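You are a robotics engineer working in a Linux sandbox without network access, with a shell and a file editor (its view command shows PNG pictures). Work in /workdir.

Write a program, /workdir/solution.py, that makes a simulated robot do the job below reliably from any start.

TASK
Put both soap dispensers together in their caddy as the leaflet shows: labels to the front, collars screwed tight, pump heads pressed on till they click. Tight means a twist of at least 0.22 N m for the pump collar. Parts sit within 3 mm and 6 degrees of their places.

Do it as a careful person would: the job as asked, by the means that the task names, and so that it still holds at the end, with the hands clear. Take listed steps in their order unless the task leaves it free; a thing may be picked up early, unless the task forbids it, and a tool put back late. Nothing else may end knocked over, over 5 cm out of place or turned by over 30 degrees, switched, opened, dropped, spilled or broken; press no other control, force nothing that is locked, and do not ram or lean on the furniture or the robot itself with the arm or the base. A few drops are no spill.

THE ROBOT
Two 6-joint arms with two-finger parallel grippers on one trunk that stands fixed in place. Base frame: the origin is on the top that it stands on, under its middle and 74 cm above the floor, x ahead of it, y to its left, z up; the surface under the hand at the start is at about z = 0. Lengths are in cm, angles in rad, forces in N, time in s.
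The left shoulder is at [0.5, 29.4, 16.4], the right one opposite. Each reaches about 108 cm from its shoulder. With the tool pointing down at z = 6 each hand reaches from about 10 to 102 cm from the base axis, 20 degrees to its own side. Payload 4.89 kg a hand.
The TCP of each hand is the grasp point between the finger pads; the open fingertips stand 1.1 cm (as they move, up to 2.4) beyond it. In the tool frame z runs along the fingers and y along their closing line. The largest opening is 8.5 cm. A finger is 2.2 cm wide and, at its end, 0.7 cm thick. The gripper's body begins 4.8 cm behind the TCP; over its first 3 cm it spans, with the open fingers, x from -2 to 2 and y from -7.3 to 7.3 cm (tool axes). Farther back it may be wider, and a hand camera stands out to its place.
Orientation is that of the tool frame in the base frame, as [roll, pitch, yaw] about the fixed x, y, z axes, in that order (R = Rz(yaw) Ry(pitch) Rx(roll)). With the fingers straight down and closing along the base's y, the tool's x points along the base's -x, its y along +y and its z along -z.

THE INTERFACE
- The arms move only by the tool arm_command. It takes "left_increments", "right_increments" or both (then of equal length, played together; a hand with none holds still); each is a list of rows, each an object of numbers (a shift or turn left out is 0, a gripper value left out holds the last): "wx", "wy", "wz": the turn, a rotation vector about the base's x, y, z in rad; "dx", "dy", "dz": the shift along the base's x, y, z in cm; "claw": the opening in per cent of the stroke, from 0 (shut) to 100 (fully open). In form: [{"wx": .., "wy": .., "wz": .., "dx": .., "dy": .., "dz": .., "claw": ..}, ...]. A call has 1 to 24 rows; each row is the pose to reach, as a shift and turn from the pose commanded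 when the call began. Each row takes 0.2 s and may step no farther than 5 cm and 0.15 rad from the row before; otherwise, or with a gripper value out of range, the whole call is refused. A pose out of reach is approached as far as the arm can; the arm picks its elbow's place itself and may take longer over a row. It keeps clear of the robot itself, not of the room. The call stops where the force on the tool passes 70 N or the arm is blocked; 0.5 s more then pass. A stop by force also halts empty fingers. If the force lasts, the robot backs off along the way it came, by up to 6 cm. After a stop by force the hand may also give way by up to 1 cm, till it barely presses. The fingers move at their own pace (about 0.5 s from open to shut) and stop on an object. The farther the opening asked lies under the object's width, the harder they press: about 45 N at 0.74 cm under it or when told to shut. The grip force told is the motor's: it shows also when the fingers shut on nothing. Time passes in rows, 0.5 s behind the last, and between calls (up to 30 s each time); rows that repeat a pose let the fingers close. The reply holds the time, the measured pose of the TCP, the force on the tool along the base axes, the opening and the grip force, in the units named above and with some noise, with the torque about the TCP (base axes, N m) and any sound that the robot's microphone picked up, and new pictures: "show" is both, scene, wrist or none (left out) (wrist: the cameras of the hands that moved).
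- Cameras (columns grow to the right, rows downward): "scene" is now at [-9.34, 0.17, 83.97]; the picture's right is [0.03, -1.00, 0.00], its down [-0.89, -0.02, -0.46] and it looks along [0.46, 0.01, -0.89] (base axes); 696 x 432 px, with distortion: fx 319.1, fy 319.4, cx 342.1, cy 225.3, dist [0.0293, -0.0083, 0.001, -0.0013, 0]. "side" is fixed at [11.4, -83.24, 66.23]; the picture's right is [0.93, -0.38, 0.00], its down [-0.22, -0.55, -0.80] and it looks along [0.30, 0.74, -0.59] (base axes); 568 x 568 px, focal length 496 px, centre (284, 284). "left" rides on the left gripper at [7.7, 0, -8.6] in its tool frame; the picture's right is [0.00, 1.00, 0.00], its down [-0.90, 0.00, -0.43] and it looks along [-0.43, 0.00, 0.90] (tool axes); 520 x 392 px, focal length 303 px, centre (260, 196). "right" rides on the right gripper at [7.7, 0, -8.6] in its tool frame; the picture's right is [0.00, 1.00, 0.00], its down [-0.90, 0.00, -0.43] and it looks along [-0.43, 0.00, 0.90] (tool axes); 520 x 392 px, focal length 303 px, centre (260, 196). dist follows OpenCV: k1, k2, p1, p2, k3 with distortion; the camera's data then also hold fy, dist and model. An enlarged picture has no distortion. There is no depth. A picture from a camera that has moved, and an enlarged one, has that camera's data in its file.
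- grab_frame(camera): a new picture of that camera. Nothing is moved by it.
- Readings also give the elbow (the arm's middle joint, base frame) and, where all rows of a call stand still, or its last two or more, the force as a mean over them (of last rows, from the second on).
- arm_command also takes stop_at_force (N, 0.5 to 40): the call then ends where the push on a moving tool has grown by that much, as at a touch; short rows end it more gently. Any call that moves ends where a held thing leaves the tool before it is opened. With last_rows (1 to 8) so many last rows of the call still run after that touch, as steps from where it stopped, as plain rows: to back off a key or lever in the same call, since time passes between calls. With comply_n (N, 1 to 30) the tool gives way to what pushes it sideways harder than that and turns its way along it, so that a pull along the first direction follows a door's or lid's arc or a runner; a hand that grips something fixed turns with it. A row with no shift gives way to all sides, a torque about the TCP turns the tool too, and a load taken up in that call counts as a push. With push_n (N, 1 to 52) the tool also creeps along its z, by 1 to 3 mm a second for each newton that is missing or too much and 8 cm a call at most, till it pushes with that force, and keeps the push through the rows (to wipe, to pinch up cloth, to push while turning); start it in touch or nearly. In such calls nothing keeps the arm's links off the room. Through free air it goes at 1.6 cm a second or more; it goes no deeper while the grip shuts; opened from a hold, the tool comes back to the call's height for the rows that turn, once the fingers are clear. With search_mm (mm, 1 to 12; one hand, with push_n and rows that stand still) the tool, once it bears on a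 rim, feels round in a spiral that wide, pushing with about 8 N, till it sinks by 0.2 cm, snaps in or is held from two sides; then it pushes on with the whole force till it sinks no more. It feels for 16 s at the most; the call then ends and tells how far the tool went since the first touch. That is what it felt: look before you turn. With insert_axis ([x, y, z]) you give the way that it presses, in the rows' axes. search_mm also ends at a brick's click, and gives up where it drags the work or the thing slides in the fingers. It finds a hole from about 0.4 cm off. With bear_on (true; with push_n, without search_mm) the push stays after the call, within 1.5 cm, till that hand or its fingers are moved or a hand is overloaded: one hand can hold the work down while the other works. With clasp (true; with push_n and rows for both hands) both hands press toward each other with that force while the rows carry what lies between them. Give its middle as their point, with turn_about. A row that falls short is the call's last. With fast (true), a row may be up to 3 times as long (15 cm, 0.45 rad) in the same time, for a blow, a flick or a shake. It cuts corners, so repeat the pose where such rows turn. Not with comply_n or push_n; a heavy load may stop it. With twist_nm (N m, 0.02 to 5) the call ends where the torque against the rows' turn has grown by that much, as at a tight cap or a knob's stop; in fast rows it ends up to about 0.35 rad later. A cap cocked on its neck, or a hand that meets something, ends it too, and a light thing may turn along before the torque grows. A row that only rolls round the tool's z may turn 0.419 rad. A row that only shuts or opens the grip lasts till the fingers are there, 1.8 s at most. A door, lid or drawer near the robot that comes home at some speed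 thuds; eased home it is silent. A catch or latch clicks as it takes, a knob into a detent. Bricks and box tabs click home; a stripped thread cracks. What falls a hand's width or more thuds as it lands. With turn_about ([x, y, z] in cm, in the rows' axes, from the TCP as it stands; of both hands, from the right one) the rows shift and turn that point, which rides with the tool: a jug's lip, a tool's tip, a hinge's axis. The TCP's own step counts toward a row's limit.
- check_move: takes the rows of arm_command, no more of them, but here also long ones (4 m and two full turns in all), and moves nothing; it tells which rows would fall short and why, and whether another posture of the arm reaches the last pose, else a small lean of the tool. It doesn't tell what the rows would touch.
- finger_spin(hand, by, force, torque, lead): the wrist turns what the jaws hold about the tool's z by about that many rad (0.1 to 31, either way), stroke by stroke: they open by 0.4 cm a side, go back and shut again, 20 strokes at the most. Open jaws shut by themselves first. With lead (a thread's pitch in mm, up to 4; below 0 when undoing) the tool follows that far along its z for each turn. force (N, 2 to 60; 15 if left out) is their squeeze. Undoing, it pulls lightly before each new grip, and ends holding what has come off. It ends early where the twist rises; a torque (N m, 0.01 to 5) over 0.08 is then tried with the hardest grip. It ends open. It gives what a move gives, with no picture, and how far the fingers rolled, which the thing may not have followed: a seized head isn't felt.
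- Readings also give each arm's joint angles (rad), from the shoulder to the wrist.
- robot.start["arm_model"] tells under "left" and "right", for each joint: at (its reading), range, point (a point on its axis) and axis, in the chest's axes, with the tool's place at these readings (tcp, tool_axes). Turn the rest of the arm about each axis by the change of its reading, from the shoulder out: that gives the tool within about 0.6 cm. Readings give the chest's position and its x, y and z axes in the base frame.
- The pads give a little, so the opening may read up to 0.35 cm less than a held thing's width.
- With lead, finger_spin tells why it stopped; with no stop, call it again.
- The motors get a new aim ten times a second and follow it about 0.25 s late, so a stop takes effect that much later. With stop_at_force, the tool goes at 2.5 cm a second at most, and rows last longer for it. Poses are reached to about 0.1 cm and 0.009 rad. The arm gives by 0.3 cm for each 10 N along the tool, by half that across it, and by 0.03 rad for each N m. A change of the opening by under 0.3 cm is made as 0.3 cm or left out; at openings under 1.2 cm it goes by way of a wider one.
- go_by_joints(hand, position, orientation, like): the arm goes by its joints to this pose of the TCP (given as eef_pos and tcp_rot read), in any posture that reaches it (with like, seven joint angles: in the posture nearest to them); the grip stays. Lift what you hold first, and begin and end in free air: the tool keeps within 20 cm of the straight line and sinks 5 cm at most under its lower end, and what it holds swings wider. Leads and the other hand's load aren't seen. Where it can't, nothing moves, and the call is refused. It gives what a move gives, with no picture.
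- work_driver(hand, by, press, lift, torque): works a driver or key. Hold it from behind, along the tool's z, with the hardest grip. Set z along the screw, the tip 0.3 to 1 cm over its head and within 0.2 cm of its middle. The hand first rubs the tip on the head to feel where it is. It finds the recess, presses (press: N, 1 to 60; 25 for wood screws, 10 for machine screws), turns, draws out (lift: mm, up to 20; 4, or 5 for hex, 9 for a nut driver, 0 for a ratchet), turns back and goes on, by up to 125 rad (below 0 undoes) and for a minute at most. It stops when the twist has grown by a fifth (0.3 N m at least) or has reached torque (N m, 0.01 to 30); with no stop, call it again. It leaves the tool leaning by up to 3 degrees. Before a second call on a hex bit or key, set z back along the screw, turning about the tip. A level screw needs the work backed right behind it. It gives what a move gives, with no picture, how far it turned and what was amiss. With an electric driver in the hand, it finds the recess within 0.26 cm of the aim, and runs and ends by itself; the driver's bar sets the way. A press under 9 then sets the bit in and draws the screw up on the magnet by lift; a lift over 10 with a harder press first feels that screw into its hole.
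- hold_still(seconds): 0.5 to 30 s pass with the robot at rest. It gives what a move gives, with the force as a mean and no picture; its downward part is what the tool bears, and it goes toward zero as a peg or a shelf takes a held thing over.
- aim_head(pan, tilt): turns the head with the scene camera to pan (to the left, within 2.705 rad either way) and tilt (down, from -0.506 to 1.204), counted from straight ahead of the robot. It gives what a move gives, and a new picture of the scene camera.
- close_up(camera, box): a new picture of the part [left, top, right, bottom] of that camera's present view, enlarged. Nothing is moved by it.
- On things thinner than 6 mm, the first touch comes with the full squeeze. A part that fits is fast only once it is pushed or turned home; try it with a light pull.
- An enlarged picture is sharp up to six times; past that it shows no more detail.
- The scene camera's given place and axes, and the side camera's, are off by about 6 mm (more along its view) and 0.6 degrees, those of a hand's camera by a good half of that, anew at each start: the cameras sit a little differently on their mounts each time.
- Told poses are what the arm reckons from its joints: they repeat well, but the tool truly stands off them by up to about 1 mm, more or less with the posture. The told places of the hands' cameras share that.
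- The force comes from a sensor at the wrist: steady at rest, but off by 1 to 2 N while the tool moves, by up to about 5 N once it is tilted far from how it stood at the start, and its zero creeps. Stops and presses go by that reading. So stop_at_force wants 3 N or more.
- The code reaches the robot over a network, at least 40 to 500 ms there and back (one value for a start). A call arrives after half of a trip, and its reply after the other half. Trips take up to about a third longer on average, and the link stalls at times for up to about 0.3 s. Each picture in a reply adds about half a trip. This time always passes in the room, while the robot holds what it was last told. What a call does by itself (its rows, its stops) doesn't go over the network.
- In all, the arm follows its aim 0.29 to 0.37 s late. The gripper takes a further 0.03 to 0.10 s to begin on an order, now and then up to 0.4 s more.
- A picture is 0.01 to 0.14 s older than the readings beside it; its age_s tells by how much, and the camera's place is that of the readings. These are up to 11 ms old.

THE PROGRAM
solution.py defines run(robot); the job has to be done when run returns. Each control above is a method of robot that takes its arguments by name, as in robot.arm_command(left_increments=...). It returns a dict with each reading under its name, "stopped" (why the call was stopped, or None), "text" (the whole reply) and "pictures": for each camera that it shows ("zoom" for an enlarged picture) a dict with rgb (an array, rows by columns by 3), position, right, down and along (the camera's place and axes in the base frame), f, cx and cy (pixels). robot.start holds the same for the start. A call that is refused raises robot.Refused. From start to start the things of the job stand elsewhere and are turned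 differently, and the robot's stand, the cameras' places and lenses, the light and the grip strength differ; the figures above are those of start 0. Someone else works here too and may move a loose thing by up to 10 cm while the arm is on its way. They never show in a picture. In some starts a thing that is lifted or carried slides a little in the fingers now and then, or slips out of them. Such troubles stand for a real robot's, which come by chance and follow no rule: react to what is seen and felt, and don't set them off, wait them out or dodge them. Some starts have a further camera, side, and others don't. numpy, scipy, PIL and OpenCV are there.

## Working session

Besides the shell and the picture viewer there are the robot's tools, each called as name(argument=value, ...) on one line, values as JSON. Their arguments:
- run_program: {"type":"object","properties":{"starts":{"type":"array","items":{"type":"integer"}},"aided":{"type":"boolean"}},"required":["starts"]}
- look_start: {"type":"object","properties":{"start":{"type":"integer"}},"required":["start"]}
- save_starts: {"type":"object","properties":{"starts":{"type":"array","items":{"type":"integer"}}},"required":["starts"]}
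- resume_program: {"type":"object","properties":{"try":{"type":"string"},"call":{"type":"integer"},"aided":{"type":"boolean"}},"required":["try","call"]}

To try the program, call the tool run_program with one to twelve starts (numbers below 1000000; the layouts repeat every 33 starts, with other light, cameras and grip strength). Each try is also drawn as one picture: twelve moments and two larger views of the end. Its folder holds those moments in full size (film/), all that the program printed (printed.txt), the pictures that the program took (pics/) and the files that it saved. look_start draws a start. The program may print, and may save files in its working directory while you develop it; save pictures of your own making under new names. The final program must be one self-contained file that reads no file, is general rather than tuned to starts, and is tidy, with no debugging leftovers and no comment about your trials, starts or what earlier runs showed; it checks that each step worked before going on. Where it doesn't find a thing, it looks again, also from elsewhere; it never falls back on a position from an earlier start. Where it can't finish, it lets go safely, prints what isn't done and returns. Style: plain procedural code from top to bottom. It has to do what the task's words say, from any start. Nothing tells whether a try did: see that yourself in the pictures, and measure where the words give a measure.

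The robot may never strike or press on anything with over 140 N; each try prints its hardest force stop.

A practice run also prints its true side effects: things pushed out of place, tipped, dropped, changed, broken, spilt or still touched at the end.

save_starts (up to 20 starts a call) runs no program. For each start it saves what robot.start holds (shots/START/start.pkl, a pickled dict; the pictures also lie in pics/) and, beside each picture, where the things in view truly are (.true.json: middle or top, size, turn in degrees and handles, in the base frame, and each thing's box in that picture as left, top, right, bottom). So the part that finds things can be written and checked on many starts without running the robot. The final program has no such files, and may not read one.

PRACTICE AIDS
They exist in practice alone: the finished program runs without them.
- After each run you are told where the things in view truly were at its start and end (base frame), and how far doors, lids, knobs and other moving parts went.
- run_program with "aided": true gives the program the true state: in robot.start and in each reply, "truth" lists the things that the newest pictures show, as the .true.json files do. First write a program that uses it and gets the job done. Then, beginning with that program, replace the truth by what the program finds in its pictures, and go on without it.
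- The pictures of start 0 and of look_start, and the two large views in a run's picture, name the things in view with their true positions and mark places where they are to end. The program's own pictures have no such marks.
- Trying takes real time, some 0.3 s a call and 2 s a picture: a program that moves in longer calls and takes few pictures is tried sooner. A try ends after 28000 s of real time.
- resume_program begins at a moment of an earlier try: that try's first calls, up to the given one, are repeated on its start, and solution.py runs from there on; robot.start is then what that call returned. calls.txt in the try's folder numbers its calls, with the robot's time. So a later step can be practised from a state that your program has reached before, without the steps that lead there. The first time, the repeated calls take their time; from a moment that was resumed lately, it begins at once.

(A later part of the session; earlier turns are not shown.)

```bash
cd /workdir && cat src/a_geometry.py src/b_vision.py
```

```text
import collections
import functools
import itertools
from types import SimpleNamespace

import cv2
import numpy as np
from scipy.spatial import ConvexHull
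from scipy.spatial.transform import Rotation

HANDS = ('left', 'right')
X, Y, Z = np.eye(3)
S = SimpleNamespace()                   # the robot, its last reply and all that is known of the bench


# ---------------------------------------------------------------- frames

def unit(v):
    v = np.asarray(v, float)
    return v / (np.sqrt((v * v).sum(-1, keepdims=True)) + 1e-12)


def frame(place=(0, 0, 0), turn=(0, 0, 0)):
    T = np.eye(4)
    T[:3, :3] = cv2.Rodrigues(np.asarray(turn, float))[0]
    T[:3, 3] = place
    return T


def frame_from_axes(place, axes):
    return frame(place, Rotation.from_matrix(np.transpose(axes)).as_rotvec())


def turned(axis, degrees):
    return frame(turn=axis * np.radians(degrees))


def turn_of(T):
    return Rotation.from_matrix(T[:3, :3]).as_rotvec()


def inverse(T):
    back = T.copy()
    back[:3, :3] = T[:3, :3].T
    back[:3, 3] = -T[:3, 3] @ T[:3, :3]
    return back


def apply(T, points):
    return np.asarray(points, float) @ T[:3, :3].T + T[:3, 3]


def nudged(T, shift, turn, pivot):
    """T turned about the pivot and then shifted, all in the outer frame."""
    return frame(pivot + shift, turn) @ frame(-pivot) @ T


def angle_between(a, b):
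    return np.degrees(np.arccos(np.clip(unit(a) @ unit(b), -1, 1)))


def gap_between(A, B):
    return np.linalg.norm(A[:3, 3] - B[:3, 3])


def is_near(A, B, shift, turn):
    return gap_between(A, B) < shift and np.linalg.norm(turn_of(A @ inverse(B))) < turn


def yaw_of(T):
    return np.degrees(np.arctan2(T[1, 0], T[0, 0]))


def aligning(a, b):
    """The shortest turn that takes the direction a to b."""
    return unit(np.cross(a, b)) * np.radians(angle_between(a, b))


def spread(reach, step):
    return np.linspace(-reach, reach, 2 * int(round(reach / step)) + 1)


def grid(*axes):
    return np.stack(np.meshgrid(*axes, indexing='ij'), -1).reshape(-1, len(axes)).astype(float)


# ---------------------------------------------------------------- shapes
# A shape is a set of convex solids. Its z is its upright axis, its x its front, its origin under its foot.

GREY, DARK, WHITE, SHADE = (0, -1.8, -1.8), (-0.5, -1.0, -1.0), (0.4, -1.5, -1.5), (-1, 0, 0)
AMBER, GREEN, PALE, BLACK, NEUTRAL = (0, 4, 0), (0, -1.6, 0), (2, 0, 0), (-2, 0, 0), (0, 0, 0)
PAPER = (PALE, np.negative(AMBER), np.negative(GREEN))


def ring(z, radius, half_x=0, half_y=0, sides=40):
    """A circle, or with half_x and half_y a rectangle of those half sizes with corners of that radius."""
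    a = (np.arange(sides) + 0.5) * 2 * np.pi / sides
    core = np.maximum([half_x - radius, half_y - radius], 0)
    round_part = np.c_[np.cos(a), np.sin(a)]
    return np.c_[np.sign(round_part) * core + radius * round_part, np.full(sides, z)]


def lathe(*profile, sides=40):
    return np.vstack([ring(*step, sides=sides) for step in profile])


def oblong(z, half_x, half_y, x=0, y=0):
    return np.array([(x + i * half_x, y + j * half_y, z) for i, j in ((1, 1), (-1, 1), (-1, -1), (1, -1))])


def bore_lines(height, radius, chamfer):
    """The rims of a chamfered hole along z, as seen from above and from below."""
    inner = [ring(z, radius) for z in (chamfer, height - chamfer)]
    return ([(path, Z) for path in (ring(height, radius + chamfer), *inner)]
            + [(path, -Z) for path in (ring(0, radius + chamfer), *inner)])


def planes_of(points):
    return np.unique(ConvexHull(points).equations.round(5), axis=0)


def edges_of(points, bend):
    """Rows of start, end, the normals of both faces and whether the edge shows from any side."""
    hull = ConvexHull(points)
    normals = hull.equations[:, :3]
    rows = []
    for i, k in itertools.product(range(len(normals)), range(3)):
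        j = hull.neighbors[i, k]
        if i < j and normals[i] @ normals[j] < 0.99999:
            a, b = hull.points[np.delete(hull.simplices[i], k)]
            rows.append(np.r_[a, b, normals[i], normals[j], angle_between(normals[i], normals[j]) > bend])
    return rows


def make_shape(solids, lines=(), plain=(), bore=0, bend=25, tint=NEUTRAL, tint_aloft=NEUTRAL, spacing=0.15, faint_below=-1):
    """lines: (closed path, normal of its face). plain: solids whose edges aren't looked for. bore: radius of a hole along z.
    tint: weights of log brightness, log red/green and log green/blue that tell the thing from wood; of several, any will do.
    tint_aloft: the same for a thing in the hand or on a bottle. faint_below: edges under this height hardly show against wood."""
    rows = [row for points in solids for row in edges_of(points, bend)]
    rows += [np.r_[a, b, normal, normal, 1] for path, normal in lines for a, b in zip(path, np.roll(path, 1, 0))]
    samples = []
    for row in rows:
        span = row[3:6] - row[:3]
        count = max(1, int(round(np.linalg.norm(span) / spacing)))
        samples += [np.r_[row[:3] + span * (i + 0.5) / count, unit(span), row[6:], np.linalg.norm(span) / count]
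                    for i in range(count)]
    samples = np.reshape(samples, (-1, 14))
    side_a, side_b = (np.c_[normals, -(normals * samples[:, :3]).sum(1)] for normals in (samples[:, 6:9], samples[:, 9:12]))
    solids = [np.asarray(points, float) for points in (*solids, *plain)]
    corners = np.vstack(solids)
    bulk = max(solids, key=lambda points: ConvexHull(points).volume)
    middle, core = ((points.min(0) + points.max(0)) / 2 for points in (corners, bulk))
    return SimpleNamespace(solids=solids, planes=[planes_of(points) for points in solids], corners=corners, middle=middle, core=core,
                           radius=np.linalg.norm(corners - middle, axis=1).max(), height=corners[:, 2].max(), bore=bore,
                           point=samples[:, :3], tangent=samples[:, 3:6], side_a=side_a, side_b=side_b,
                           sharp=samples[:, 12] > 0, length=samples[:, 13], clear=samples[:, 2] > faint_below,
                           tint=np.array(tint, 'f4', ndmin=2).T, tint_aloft=np.array(tint_aloft, 'f4', ndmin=2).T)


POCKETS = {'amber bottle': -4.6, 'green bottle': 4.6}
CADDY_FLOOR, CADDY_TOP, BOARD_TOP = 0.8, 3.6, 1.0
RACK_PLACES = [(-7.5, -4.5, 1.4), (-7.5, 4.5, 1.4)]
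PEGS = [lathe((BOARD_TOP, 0.28), (1.8, 0.28), sides=8) + y * Y for y in (-4.5, 4.5)]
BOTTLE = [np.vstack([lathe((0, 0.8, 2.68, 2.68), (9.18, 0.8, 2.68, 2.68), (9.39, 0.7, 2.51, 2.51), sides=16), ring(9.6, 1.4, sides=16)]),
          lathe((9.4, 1.4), (11.3, 1.4))]
STEM = [lathe((10.14, 0.385), (13.29, 0.385), (13.4, 0.285), sides=24)]
NOZZLE = lathe((1, 0.12, 0.29, 0.39), (3.94, 0.12, 0.29, 0.39), sides=12)[:, ::-1] + 1.65 * Z
MOUTH = [(ring(11.3, 1.4), Z), (ring(11.3, 1.1), Z)]
SHAPES = {
    'caddy': make_shape([], [(oblong(CADDY_TOP, 4.4, 9), Z)] + [(oblong(CADDY_TOP, 2.78, 2.78, y=y), Z) for y in POCKETS.values()],
                        [grid((-4.4, 4.4), (-9, 9), (0, CADDY_TOP))], spacing=0.4),
    'bottle board': make_shape([grid((-10, 10), (-10, 10), (0, BOARD_TOP))], tint=PALE, spacing=1),
    'pump board': make_shape([grid((-11, 11), (-11, 11), (0, BOARD_TOP)), grid((-8.95, -6.05), (-7.1, 7.1), (10.6, 11.4))],
                             plain=[grid((-8.5, -6.5), (-1.5, 1.5), (BOARD_TOP, 10.6))] + PEGS, tint=PALE, spacing=1),
    'leaflet': make_shape([[(x - back, y, z) for x, z in ((9.65, 0), (-3.8, 26.5)) for y in (-21, 21) for back in (0, 0.4)]],
                          plain=[[(x, y, z) for x, z in ((9.2, 0), (-9.65, 0), (-4.2, 26.2)) for y in (-21, 21)]], tint=GREY, spacing=1.5),
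    'basket': make_shape([lathe((0, 3.5, 15, 10.5), (6.5, 4, 16, 11.5), sides=16)], tint=(0.8, 0, 1.2), spacing=1.5),
    'amber bottle': make_shape(BOTTLE, MOUTH, bend=180, tint=AMBER, tint_aloft=AMBER, spacing=0.4),
    'green bottle': make_shape(BOTTLE, MOUTH, bend=180, tint=GREEN, tint_aloft=GREEN, spacing=0.4),
    'label': make_shape([grid((2.69, 2.7), (-1.75, 1.75), (4.25, 7.75))], tint=PAPER, tint_aloft=PAPER),
    'seal': make_shape([lathe((0.63, 1.39), (0.8, 1.39)), lathe((0, 1.05), (0.63, 1.05))],
                       bore_lines(0.8, 0.775, 0.07), bore=0.775, tint=GREY, tint_aloft=PALE),
    'insert': make_shape([*STEM, lathe((10, 1.3), (10.14, 1.3)), lathe((6.3, 0.33), (6.97, 0.75), (10, 0.75), sides=24),
                          lathe((0, 0.265), (6.3, 0.265), sides=16)], tint=WHITE, faint_below=6.3),
    'stem': make_shape(STEM, spacing=0.1),
    'collar': make_shape([lathe((0, 1.75), (2, 1.74))], [(ring(2, 0.425), Z), (ring(0, 1.45), -Z)], tint=AMBER),
    'sleeve': make_shape([lathe((0, 0.717), (0.04, 0.757), (1.16, 0.757), (1.2, 0.717))],
                         bore_lines(1.2, 0.42, 0.09), bore=0.42, tint=(GREY, SHADE), spacing=0.1),
    'head': make_shape([lathe((1.2, 1.3), (2, 1.3), (2.2, 1.1)), lathe((0, 0.8), (1.2, 0.8)), NOZZLE,
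                        lathe((1.12, 0.22), (1.4, 0.22), sides=12) + 3.55 * X],
                       [(ring(2.2, 1.1), Z)], bend=180, tint=DARK, tint_aloft=BLACK),
    'arm base': make_shape([], plain=[lathe((0, 7.6), (2, 7.6), sides=16), lathe((0, 6.1), (22.5, 6.1), sides=16)]),
    'mast': make_shape([], plain=[grid((-11, 9), (-5.3, 5.3), (0, 13)), np.r_[ring(10, 3, sides=8), ring(80, 3, sides=8) - 12.5 * X],
                                  grid((-22, -1), (-11, 11), (72, 95))]),
    'walls': make_shape([], plain=[grid((-99, 99), (90, 130), (0, 150)), grid((38, 80), (-99, 130), (0, 150)),
                                   [(x, y, z) for x, z in ((17, 74), (17, 150), (40, 150), (40, 62)) for y in (-99, 130)]]),
    'unknown': make_shape([], plain=[grid((14, 70), (-15, 70), (0, 15)), grid((50, 70), (-40, 45), (0, 27))]),
}


def fingertip(gap):
    """How far the fingertips stand beyond the TCP at that opening."""
    return np.sqrt(5.71 ** 2 - (gap / 2 - 0.49) ** 2) - 3.25


@functools.lru_cache(None)
def gripper_shape(gap):
    """The fingers and the palm in the tool frame, as far as the hand camera can see them. A narrow gap is too dark to see into."""
    tip, y = fingertip(gap), gap / 2
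    finger = [grid((-1.1, 1.1), (y if gap > 1 else 0, y + 0.7), (tip - 3.75, tip)),
              grid((-0.8, 0.8), (y + 0.7, y + 1.35), (tip - 3.75, tip - 0.5)),
              np.array([(x, *p) for x in (-1.8, 1.8) for p in ((y + 0.2, tip - 3.6), (y + 3.1, tip - 4.2), (7, -8), (1, -8))])]
    return make_shape([], plain=finger + [points * (1, -1, 1) for points in finger] + [grid((-2, 2), (-3, 3), (-10, -4.8))])


def make_thing(kind, pose):
    return SimpleNamespace(kind=kind, shape=SHAPES[kind], pose=pose, score=0.0, tried=[], clicked=False)


def middle_of(thing):
    return apply(thing.pose, thing.shape.middle)


def core_of(thing):
    """The middle of the thing's bulkiest solid."""
    return apply(thing.pose, thing.shape.core)


def lowest_of(thing):
    return apply(thing.pose, thing.shape.corners)[:, 2].min()


def is_aloft(shape, pose):
    return apply(pose, shape.corners)[:, 2].min() > 2.0


def tilt_of(pose):
    return angle_between(pose[:3, 2], Z)


def planes_in(things):
    """The planes of all the things' solids in the outer frame, solid by solid."""
    return [planes @ back for thing in things for back in [inverse(thing.pose)] for planes in thing.shape.planes]


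def screened(points, eye, solids, grown=-0.03):
    """For each point and each solid, grown by so much: whether the solid hides the point from the eye."""
    if not solids:
        return np.zeros((len(points), 0), bool)
    planes, firsts = np.vstack(solids), np.cumsum([0] + [len(planes) for planes in solids[:-1]])
    start = planes[:, :3] @ points.T + (planes[:, 3:] - grown)
    slope = planes[:, :3] @ (eye - points).T + 1e-9
    crossing = -start / slope
    enters = np.maximum.reduceat(np.where(slope < 0, crossing, 0), firsts)
    leaves = np.minimum.reduceat(np.where(slope > 0, crossing, 1), firsts)
    return (np.maximum(enters, 0) < np.minimum(leaves, 1)).T


def self_screened(points, eye, shape):
    hidden = screened(points, eye, shape.planes).any(1)
    if shape.bore:
        mouth = shape.height - 0.1 if eye[2] > 0 else 0.1
        leaving = points + (eye - points) * ((mouth - points[:, 2:]) / (eye[2] - points[:, 2:])).clip(0, 1)
        hidden &= np.maximum(np.hypot(*points.T[:2]), np.hypot(*leaving.T[:2])) > shape.bore + 0.02
    return hidden


def outline(shape, pose, eye, screens, count, faint=False):
    """Up to that many points on the edges that the eye sees past the screens, in the shape's frame.
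    With them their directions, outward normals (0 off the silhouette), the length per point and the share that is seen."""
    local_eye = apply(inverse(pose), eye)
    a, b = (side[:, :3] @ local_eye + side[:, 3] > 0 for side in (shape.side_a, shape.side_b))
    seen = np.flatnonzero(np.where(shape.sharp, a | b, a != b) & (shape.clear | faint))
    run = np.cumsum(shape.length[seen])
    if not len(seen):
        return SimpleNamespace(point=np.zeros((0, 3)))
    seen = seen[np.searchsorted(run, (np.arange(count) + 0.5) / count * run[-1])]
    points, ray = shape.point[seen], unit(local_eye - shape.point[seen])
    outward = unit(np.cross(shape.tangent[seen], ray))
    outward *= np.sign((outward * (shape.side_a[seen] + shape.side_b[seen])[:, :3]).sum(1))[:, None]
    hidden, inner = self_screened(np.r_[points, points + 0.15 * outward - ray * 2 * shape.radius], local_eye, shape).reshape(2, -1)
    outward[(a == b)[seen] | inner] = 0
    free = ~hidden & ~screened(apply(pose, points), eye, screens).any(1)
    return SimpleNamespace(point=points[free], tangent=shape.tangent[seen][free], outward=outward[free], length=run[-1] / count,
                           share=free.sum() / max(1, (~hidden).sum()))

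# ---------------------------------------------------------------- pictures

def camera_pose(picture):
    return frame_from_axes(picture['position'], [picture['right'], picture['down'], picture['along']])


def make_view(hand, picture, gap):
    """A picture with its colour and edge maps. Edges are kept as doubled-angle vectors."""
    smooth = cv2.GaussianBlur(picture['rgb'].astype('f4'), (0, 0), 1.0)
    level = cv2.GaussianBlur(smooth, (0, 0), 4) + 10
    gx, gy = (cv2.Sobel(smooth, -1, *order, scale=1 / 8) / level for order in ((1, 0), (0, 1)))
    edges = np.dstack([(gx * gx - gy * gy).sum(2), (2 * gx * gy).sum(2)])
    r, g, b = np.moveaxis(np.log(smooth + 6), 2, 0)
    told = camera_pose(picture)
    fingers = SimpleNamespace(shape=gripper_shape(round(gap, 1)), pose=told @ inverse(S.mount[hand]))
    return SimpleNamespace(hand=hand, told=told, f=picture['f'], centre=np.array([picture['cx'], picture['cy']]) - 0.5,
                           size=np.array(smooth.shape[1::-1]), colour=np.dstack([(r + g + b) / 3, r - g, g - b]), edges=edges,
                           fingers=fingers, maps={})


def eye_pose(view):
    return view.told @ S.correction[view.hand]


def project(view, points):
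    local = apply(inverse(eye_pose(view)), points)
    return local[..., :2] / np.maximum(local[..., 2:], 0.1) * view.f + view.centre


def pixels_per_cm(view, point):
    return view.f / max(apply(inverse(eye_pose(view)), point)[2], 1.0)


def in_picture(view, pixels, border=3):
    inside = (pixels > border) & (pixels < view.size - 1 - border)
    return inside[..., 0] & inside[..., 1]


def sample(image, pixels):
    """The image's values at a two-dimensional array of pixels."""
    return cv2.remap(image, np.ascontiguousarray(pixels, 'f4'), None, cv2.INTER_LINEAR, borderMode=cv2.BORDER_REPLICATE)


def saturated(power):
    return power / (power + 0.04 ** 2)


def across(edges, normals):
    """How strongly the sampled edge vectors run across the normals."""
    x, y = normals[..., 0], normals[..., 1]
    return edges[..., 0] * (x * x - y * y) + edges[..., 1] * 2 * x * y


def blurred_edges(view, blur):
    """Edges thinned to lines, then spread so that a clear one gives about 1 within the blur (pixels)."""
    if 'thin' not in view.maps:
        power = np.linalg.norm(view.edges, axis=2)
        angle = np.arctan2(view.edges[..., 1], view.edges[..., 0]) / 2
        here, step = np.dstack(np.meshgrid(*map(np.arange, view.size))), np.dstack([np.cos(angle), np.sin(angle)])
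        crest = (power >= sample(power, here + step)) & (power > sample(power, here - step))
        view.maps['thin'] = view.edges * (crest * saturated(power) / (power + 1e-12))[..., None]
    blur = 1.3 ** round(np.log(max(blur, 0.8)) / np.log(1.3))
    if blur not in view.maps:
        view.maps[blur] = cv2.GaussianBlur(view.maps['thin'], (0, 0), blur) * np.float32(2.5 * blur)
    return view.maps[blur]


def cover(view, things, margin=4):
    """A mask that is 0 where the fingers or the things are in the picture and 1 elsewhere."""
    mask = np.ones(view.size[::-1], 'f4')
    for thing in (view.fingers, *things):
        for points in thing.shape.solids:
            corners = project(view, apply(thing.pose, points)).clip(-9000, 9000).astype('i4')
            cv2.fillConvexPoly(mask, cv2.convexHull(corners), 0)
    mask[[0, -1]] = mask[:, [0, -1]] = 0
    return cv2.erode(mask, np.ones((2 * margin + 1,) * 2, 'u1'))


# ---------------------------------------------------------------- matching shapes to pictures

def sights(middle, radius, views, others):
    """The views that take in a ball at that place, each with the solids that may hide some of it."""
    found, solids = [], planes_in(others)
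    for view in views:
        if in_picture(view, project(view, middle), -radius * pixels_per_cm(view, middle)):
            around = solids + planes_in([view.fingers])
            near = screened(middle[None], eye_pose(view)[:3, 3], around, radius)[0]
            found.append((view, list(itertools.compress(around, near))))
    return found


def support(shape, pose, shifts, view, edge, blur):
    """For each shift of the pose and each point of the edge: its pixel, and how well edges and colour bear it out (up to 1)."""
    back = inverse(eye_pose(view))
    to_eye = back @ pose
    local = (apply(to_eye, edge.point) + (shifts @ back[:3, :3].T)[:, None]).astype('f4')
    rays = local[..., :2] / np.maximum(local[..., 2:], 1)
    pixels = rays * np.float32(view.f) + view.centre.astype('f4')
    along = (edge.tangent @ to_eye[:3, :3].T).astype('f4')
    normals = (along[:, :2] - rays * along[:, 2:])[..., ::-1] * np.float32([1, -1])
    scale = pixels_per_cm(view, apply(pose, shape.middle))
    value = (across(sample(blurred_edges(view, blur * scale), pixels), normals) / (normals ** 2).sum(2)).clip(0, 1)
    rim, tint = edge.outward.any(1), shape.tint_aloft if is_aloft(shape, pose) else shape.tint
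    if tint.any() and rim.any():
        out = (edge.outward[rim] @ to_eye[:3, :3].T).astype('f4')
        out = (out[:, :2] - rays[:, rim] * out[:, 2:]) * np.float32(max(1.5, (blur + 0.03 * shape.radius) * scale))
        contrast = (sample(view.colour, pixels[:, rim] - out) - sample(view.colour, pixels[:, rim] + out)) @ tint
        value[:, rim] = (value[:, rim] + contrast.max(2).clip(-1, 1)) / 2
    return pixels, value


def rate(shape, pose, shifts, seen_in, blur, strict=False):
    """How well the shape shows in the sights, for each shift of the pose: 0 (not) to 1.
    strict: the weaker half of the silhouette counts as much as all the rest."""
    total, weight, most = np.zeros(len(shifts)), np.zeros(len(shifts)), 0
    for view, screens in seen_in:
        edge = outline(shape, pose, eye_pose(view)[:3, 3], screens, 72, is_aloft(shape, pose))
        if len(edge.point) > 3:
            pixels, value = support(shape, pose, shifts, view, edge, blur)
            inside, scale = in_picture(view, pixels), pixels_per_cm(view, apply(pose, shape.middle))
            rim = np.sort(value[0, inside[0] & edge.outward.any(1)])
            if strict and len(rim) > 3:
                value = (value + rim[:len(rim) // 2].mean()) / 2
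            total += (value * inside).mean(1) * edge.share * scale
            weight += inside.mean(1) * edge.share * scale
            most = max(most, scale)
    return total / (weight + 0.25 * most + 1e-9)


def likeliest(shape, poses, shifts, seen_in, blur):
    """The best rating among all the poses with all the shifts, and the pose that has it."""
    scores = np.array([rate(shape, pose, shifts, seen_in, blur) for pose in poses])
    which, shift = np.unravel_index(scores.argmax(), scores.shape)
    return scores.max(), frame(shifts[shift]) @ poses[which]


def score_of(thing, seen_in):
    return rate(thing.shape, thing.pose, np.zeros((1, 3)), seen_in, 0.03, strict=True)[0]


def outlines(thing, seen_in):
    edges = [(view, outline(thing.shape, thing.pose, eye_pose(view)[:3, 3], screens, 130, faint=True)) for view, screens in seen_in]
    return [(view, edge) for view, edge in edges if len(edge.point) > 3]


def measure(thing, view, edge, reach):
    """For each edge point: the point, the gradient of its pixel offset by its place, the offset to the nearest edge, a weight."""
    pose = eye_pose(view)
    to_eye = inverse(pose) @ thing.pose
    local, along = apply(to_eye, edge.point), edge.tangent @ to_eye[:3, :3].T
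    depth = np.maximum(local[:, 2:], 1)
    rays, scale = local[:, :2] / depth, view.f / depth
    pixels, along = rays * view.f + view.centre, (along[:, :2] - rays * along[:, 2:]) * scale
    span = edge.length * np.hypot(*along.T) * in_picture(view, pixels)
    along = unit(along)
    normals = along[:, ::-1] * (1, -1)
    sigma = max(1.2, reach * scale.mean())
    steps = spread(2.5 * sigma + 1.5, 1)
    line = (pixels[:, None] + steps[:, None] * normals[:, None]).astype('f4')
    edges = sum(sample(view.edges, line + (k * along[:, None]).astype('f4')) for k in (-1.5, 0, 1.5)) / 3
    strength = np.sqrt(np.maximum(across(edges, normals[:, None]), 0))
    before, at, after = strength[:, :-2], strength[:, 1:-1], strength[:, 2:]
    merit = ((at >= before) & (at > after)) * saturated(at ** 2) * np.exp(-0.5 * (steps[1:-1] / sigma) ** 2)
    best = np.arange(len(local)), merit.argmax(1)
    before, at, after = before[best], at[best], after[best]
    offsets = steps[1:-1][best[1]] + ((after - before) / (2 * np.maximum(2 * at - before - after, 1e-9))).clip(-1, 1) * (steps[1] - steps[0])
    slopes = (np.c_[normals, -(normals * rays).sum(1)] * scale) @ pose[:3, :3].T
    return apply(thing.pose, edge.point), slopes, offsets, merit[best] * span / (span.sum() / 40 + 6) / sigma ** 2


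def fit(thing, seen_in, give, reach, axes=np.eye(3)):
    """Moves the thing onto its edges. give: how far it may shift (cm) and turn (rad) along each of the axes."""
    prior, moved = np.diag(1 / np.square(give)), np.zeros(6)
    for steps in ((1, 0.7, 0.5), (0.35, 0.25, 0.15), (0.08, 0, 0)):
        edges = outlines(thing, seen_in)
        for step in steps:
            pivot = middle_of(thing)
            normal, pull = prior.copy(), -prior @ moved
            for view, edge in edges:
                points, slopes, offsets, weights = measure(thing, view, edge, step * reach)
                J = np.hstack([slopes @ axes, np.cross(points - pivot, slopes) @ axes])
                normal += J.T * weights @ J
                pull += J.T * weights @ offsets
            change = np.linalg.solve(normal, pull)
            moved += change
            thing.pose = nudged(thing.pose, axes @ change[:3], axes @ change[3:], pivot)
    thing.score = score_of(thing, seen_in)
    return thing.score


def refit(thing, seen_in, spans, give, axes=np.eye(3), poses=None, toll=0):
    """Looks for the fitted thing, or for any of the poses, up to so many cm off along each of the axes,
    and for a head's nozzle to either side. Moves the thing if it shows clearly better there, and better by the toll for each cm."""
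    step = min(0.25, 0.12 * thing.shape.radius)
    poses = poses or [thing.pose @ turned(Z, spin) for spin in (spread(24, 3) if thing.kind == 'head' else [0])]
    shifts = grid(*[spread(span, step) for span in spans]) @ axes.T
    rival = make_thing(thing.kind, likeliest(thing.shape, poses, shifts, seen_in, 0.5 * step)[1])
    fit(rival, seen_in, give, step, axes)
    if rival.score > thing.score + 0.06 + toll * np.linalg.norm(middle_of(rival) - middle_of(thing)):
        thing.pose, thing.score = rival.pose, rival.score
    return thing.score


def fit_mount(hand, caddy, seen_in):
    """Finds how the camera sits on the hand, together with the caddy's place, from views at several wrist angles."""
    caddy.score = 0
    refit(caddy, seen_in[:1], (2, 2, 0), (1, 1, 0.003, 0.0005, 0.0005, 0.1))
    shifts = grid(spread(1.6, 0.2), spread(1.6, 0.2), [0])
    offsets = shifts @ eye_pose(seen_in[0][0])[:3, :3]
    best = np.argmax(sum(rate(caddy.shape, caddy.pose, shifts - offsets @ eye_pose(sight[0])[:3, :3].T, [sight], 0.15) for sight in seen_in))
    caddy.pose, S.correction[hand] = frame(shifts[best]) @ caddy.pose, S.correction[hand] @ frame(offsets[best])
    prior = np.diag(1 / np.square([1, 1, 0.02, 0.001, 0.001, 0.1] + [0.4, 0.4, 0.6] + [0.005] * 3))
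    moved = np.zeros(12)
    for step in np.r_[0.3 * 0.75 ** np.arange(9), 0, 0, 0]:
        pivot = middle_of(caddy)
        normal, pull = prior.copy(), -prior @ moved
        for view, edge in outlines(caddy, seen_in):
            points, slopes, offsets, weights = measure(caddy, view, edge, step)
            R, eye = eye_pose(view)[:3, :3], eye_pose(view)[:3, 3]
            J = np.hstack([slopes, np.cross(points - pivot, slopes), -slopes @ R, -np.cross(points - eye, slopes) @ R])
            normal += J.T * weights @ J
            pull += J.T * weights @ offsets
        change = np.linalg.solve(normal, pull)
        moved += change
        caddy.pose = nudged(caddy.pose, change[:3], change[3:6], pivot)
        S.correction[hand] = S.correction[hand] @ frame(change[6:9], change[9:])
    return [score_of(caddy, [sight]) for sight in seen_in]
```

```bash
cd /workdir && cat src/c_find.py
```

```text
# ---------------------------------------------------------------- finding things

FREE = (1, 1, 1, 0.3, 0.3, 0.3)
TIPPING = (1, 1, 0.003, 0.04, 0.04, 0.1)
LEVEL = (1, 1, 0.003, 0.0005, 0.0005, 0.3)
TRACE, LIKELY, SURE = 0.13, 0.22, 0.26  # scores of a match
BOARDS = ('bottle board', 'pump board')
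FIXTURES = {'caddy': ((18, 48), (-25, 35), 50), 'pump board': ((22, 48), (-42, 12), 20), 'bottle board': ((22, 48), (10, 56), 25),
            'leaflet': ((44, 70), (-20, 32), 20), 'basket': ((24, 48), (-70, -26), 12)}


def of_kind(*kinds):
    return [thing for thing in S.things if thing.kind in kinds]


def all_but(*things):
    return [other for other in S.things if not any(other is thing for thing in things)]


def sights_of(thing, views, reach=0.5):
    return sights(middle_of(thing), thing.shape.radius + reach, views, all_but(thing))


def depth_in(thing, points):
    """The points' distances from the thing, at the least; below 0 inside it."""
    local = apply(inverse(thing.pose), points)
    return np.min([(local @ planes[:, :3].T + planes[:, 3]).max(1) for planes in thing.shape.planes], axis=0)


def ground_under(place):
    """The height of what a thing at that place would lie on."""
    for caddy, y in itertools.product(of_kind('caddy'), POCKETS.values()):
        if np.abs(apply(inverse(caddy.pose), place)[:2] - (0, y)).max() < 2.2:
            return CADDY_FLOOR
    for kinds, top in ((['caddy'], CADDY_TOP), (BOARDS, BOARD_TOP)):
        if any(depth_in(thing, [(*place[:2], top - 0.5)])[0] < 0 for thing in of_kind(*kinds)):
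            return top
    return 0.0


def grounds_near(place, reach):
    return set(map(ground_under, place + grid((-reach, reach), (-reach, reach), [0])))


def resting(shape, turn, place, ground, seen_in=()):
    """The pose with that turn and its lowest point on the ground. Its core is over the place, or in line with it as it is seen."""
    pose = turn.copy()
    pose[:3, 3] = 0
    pose[2, 3] = ground - apply(pose, shape.corners)[:, 2].min()
    ray, offset = sum([unit(eye_pose(view)[:3, 3] - place) for view, _ in seen_in], 0.01 * Z), place - apply(pose, shape.core)
    pose[:2, 3] = (offset - ray / ray[2] * offset[2])[:2]
    return pose


def find_fixture(kind, views, others):
    """Searches the bench for a piece of furniture that faces the robot."""
    shape, (x_range, y_range, yaw_reach) = SHAPES[kind], FIXTURES[kind]
    centre = np.array([np.mean(x_range), np.mean(y_range), 0])
    places = grid(np.arange(*x_range), np.arange(*y_range), [0])
    for other in others:
        places = places[depth_in(other, places + 0.5 * Z) > np.abs(shape.corners[:, :2]).max(0).min() - 3]
    shifts = places - centre
    masks, found = [cover(view, []) for view in views], []
    for yaw in 180 + spread(yaw_reach, 70 / shape.radius):
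        pose = frame(centre) @ turned(Z, yaw)
        edge = outline(shape, pose, centre + (-20, 0, 200), [], 60)
        total, weight = 0, 15
        for view, mask in zip(views, masks):
            pixels, value = support(shape, pose, shifts, view, edge, 0.6)
            shown = sample(mask, pixels)
            total, weight = total + (value * shown).sum(1), weight + shown.sum(1)
        found.append(((total / weight).max(), frame(shifts[(total / weight).argmax()]) @ pose))
    things = [make_thing(kind, pose) for _, pose in sorted(found, key=lambda entry: -entry[0])[:3]]
    return max(things, key=lambda thing: fit(thing, sights(middle_of(thing), shape.radius, views, others), LEVEL, 0.8))


def blobs(kind, views, count):
    """The places where the kind's colour stands out most from its surroundings on nearly all sides."""
    shape, step = SHAPES[kind], 0.3
    xs, ys = np.arange(2, 72, step), np.arange(-62, 74, step)
    size, heights = (2.0, (2.7, 5.7)) if kind in POCKETS else (min(0.45 * shape.radius, 0.8), np.add((0.3, 1.3), 0.5 * min(shape.core[2], 2)))
    around = np.round(ring(0, 3.5 * size / step, sides=8)[:, :2]).astype(int)
    masks = [cover(view, [thing for thing in S.things if thing.kind not in (*BOARDS, 'walls')]) for view in views]
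    found = []
    for z in heights:
        cells = grid(xs, ys, [z]).reshape(len(xs), len(ys), 3)
        total = weight = 0
        for view, mask in zip(views, masks):
            pixels = project(view, cells)
            seen = sample(mask, pixels)
            share = cv2.GaussianBlur(seen, (0, 0), size / step) + 1e-6
            tinted = sample(view.colour, pixels) @ shape.tint
            if kind in POCKETS:                 # labels and other things count as no less than wood
                wood = np.median(view.colour[::8, ::8] @ shape.tint)
                tinted = cv2.morphologyEx(tinted.clip(wood), cv2.MORPH_CLOSE, np.ones((17, 17)))[..., None]
            value = np.atleast_3d(cv2.GaussianBlur(tinted * seen[..., None], (0, 0), size / step)) / share[..., None]
            known = np.where(share[..., None] > 0.3, value, -9)
            contrasts = np.sort([(value - np.roll(known, offset, (0, 1))).max(2) for offset in around], axis=0)
            share *= seen * (contrasts[3] < 5)
            total, weight = total + share * contrasts[min(int(shape.radius / 1.4), 3)], weight + share
        response = total / (weight + 0.3)
        peaks = (response == cv2.dilate(response, np.ones((int(3 * size / step) | 1,) * 2))) & (response > 0.05)
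        found += zip(response[peaks], cells[peaks])
    places = []
    for _, place in sorted(found, key=lambda entry: -entry[0]):
        if all(np.hypot(*(place - other)[:2]) > 2 * size for other in places):
            places.append(place)
    return places[:count]


def attitudes(kind, tilt):
    """Turns in which a thing of that kind may lie at that tilt."""
    if tilt in (0, 180):
        spins = range(0, 90, 15) if kind in POCKETS else range(0, 360, 15) if kind == 'head' else [0]
        return [turned(Z, spin) @ turned(Y, tilt) for spin in spins]
    rolls = (0, 30, 60) if kind in POCKETS else (76, -76) if kind == 'head' and tilt > 45 else [0]
    headings = range(0, 360, 10 if kind == 'insert' else 30 if tilt < 50 and kind != 'head' else 18)
    return [turned(Z, heading) @ turned(Y, tilt) @ turned(Z, roll) for heading in headings for roll in rolls]


def is_sunk(thing, ground):
    """Whether some of the thing that lies on that ground would be inside a piece of furniture."""
    furniture = [other for other in of_kind(*FIXTURES, 'arm base', 'mast') if (other.kind, ground) != ('caddy', CADDY_FLOOR)]
    return any(depth_in(other, apply(thing.pose, thing.shape.corners)).min() < -0.35 for other in furniture)


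def settle(thing, seen_in, reach):
    """Fits the thing freely. A pose close to that in which it rests on the ground is the likelier, most of all if it lies flat."""
    fit(thing, seen_in, FREE, reach)
    if not seen_in or lowest_of(thing) > 5:
        return thing.score
    is_bottle, middle = thing.kind in POCKETS, core_of(thing)
    faces = (-Z, X, -X, Y, -Y) if is_bottle else (-Z, Z)
    down = min((thing.pose[:3, :3] @ face for face in faces), key=lambda normal: normal[2])
    is_flat = angle_between(down, -Z) < (6 if is_bottle else 25)
    turns = [(frame(turn=aligning(down, -Z)) @ thing.pose, LEVEL, 1.0)] * bool(is_flat)
    is_blurred = thing.kind == 'sleeve' and max(pixels_per_cm(view, middle) for view, _ in seen_in) < 15
    turns += [] if is_bottle else [(thing.pose, TIPPING, 0.7 if is_flat or is_blurred else 0.9)]
    is_hanging = thing.kind == 'insert' and is_flat
    grounds = (RACK_PLACES[0][2], 2.3) if is_hanging else grounds_near(middle, 0.4 if is_flat else 0.4 + 0.4 * thing.shape.radius)
    thing.score *= 0.88 if is_bottle else 0.5
    for (turn, give, trust), ground in itertools.product(turns, grounds):
        rival = make_thing(thing.kind, resting(thing.shape, turn, middle, ground, seen_in))
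        if abs(core_of(rival) - middle)[2] < 2 and trust * fit(rival, seen_in, give, 0.5 * reach) > thing.score:
            if is_hanging or not is_sunk(rival, ground):
                thing.pose, thing.score = rival.pose, trust * rival.score
    return thing.score


def identify(kind, place, views, tilts, reach, others, ground=None):
    """The thing of that kind near the place that suits the views best."""
    shape, step = SHAPES[kind], min(0.7, 0.2 * SHAPES[kind].radius)
    shifts, guesses = grid(spread(reach, step), spread(reach, step), [0]), []
    for level in [ground] if ground else grounds_near(place, min(reach, 1.2)):
        seen_in = sights(np.r_[place[:2], level + shape.middle[2]], shape.radius + reach, views, others)
        for tilt in tilts:
            poses = [resting(shape, turn, place, level, seen_in) for turn in attitudes(kind, tilt)]
            guesses.append((*likeliest(shape, poses, shifts, seen_in, step / 2), seen_in))
    best = max(score for score, _, _ in guesses)
    things = [(make_thing(kind, pose), seen_in) for score, pose, seen_in in guesses if score >= best - 0.25 * abs(best)]
    return max(things, key=lambda entry: settle(*entry, 0.7 * step))[0]


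TILTS = {'amber bottle': (0, 18, 40, 62, 90), 'green bottle': (0, 18, 40, 62, 90), 'seal': (0, 45, 135, 180),
         'collar': (0, 30, 90, 180), 'sleeve': (0, 90), 'head': (0, 18, 69, 90, 180), 'insert': (90,)}


def rack_poses():
    return [board.pose @ frame(place) for board in of_kind('pump board') for place in RACK_PLACES]


def racked_insert(pose, views):
    """The insert at that place in the rack. Glare can hide it there, so it stays a guess even where nothing shows."""
    insert = make_thing('insert', pose)
    if fit(insert, sights_of(insert, views), LEVEL, 0.2) <= TRACE:
        insert.pose, insert.score = pose, TRACE
    return insert


def find_parts(kind, views, count):
    """What may be parts of that kind, the clearest first. Tipped poses are tried where upright ones don't make up the count."""
    reach = 4.2 if kind in POCKETS else 0.35 * SHAPES[kind].radius + 0.3
    racked = [racked_insert(pose, views) for pose in rack_poses() if kind == 'insert']
    if sum(insert.score > TRACE for insert in racked) >= count:
        return sorted(racked, key=lambda thing: -thing.score)
    places = blobs(kind, views, 2 if kind in POCKETS else 7)
    found = [identify(kind, place, views, TILTS[kind][:None if kind in POCKETS else 1], reach, S.things) for place in places]
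    for i in np.argsort([-thing.score for thing in found]):
        if sum(thing.score > 0.3 for thing in found) < count and found[i].score < 0.3 and kind not in POCKETS:
            found[i] = identify(kind, places[i], views, TILTS[kind], reach, S.things)
    return sorted(racked + found, key=lambda thing: -thing.score)


def label_signs(bottle, views):
    """For the bottle's front, left, back and right: above 0 where the label shows, below 0 where the side is seen bare, else 0."""
    signs = np.zeros(4)
    for side in range(4):
        label = make_thing('label', bottle.pose @ turned(Z, 90 * side))
        points = apply(label.pose, grid([2.7], spread(1.75, 0.9), 6 + spread(1.75, 0.9)))
        shifts = grid([0], spread(0.2, 0.1), spread(0.2, 0.1)) @ label.pose[:3, :3].T
        for view, screens in sights(middle_of(label), label.shape.radius, views, all_but(bottle)):
            eye = eye_pose(view)[:3, 3]
            slant = unit(eye - middle_of(label)) @ label.pose[:3, 0]
            shown = np.mean(in_picture(view, project(view, points)) & ~screened(points, eye, screens).any(1))
            if slant > 0.25 and shown > 0.6:
                score = rate(label.shape, label.pose, shifts, [(view, screens)], 0.05).max()
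                signs[side] += (score - 0.38) * slant * pixels_per_cm(view, middle_of(label))
    return signs
```

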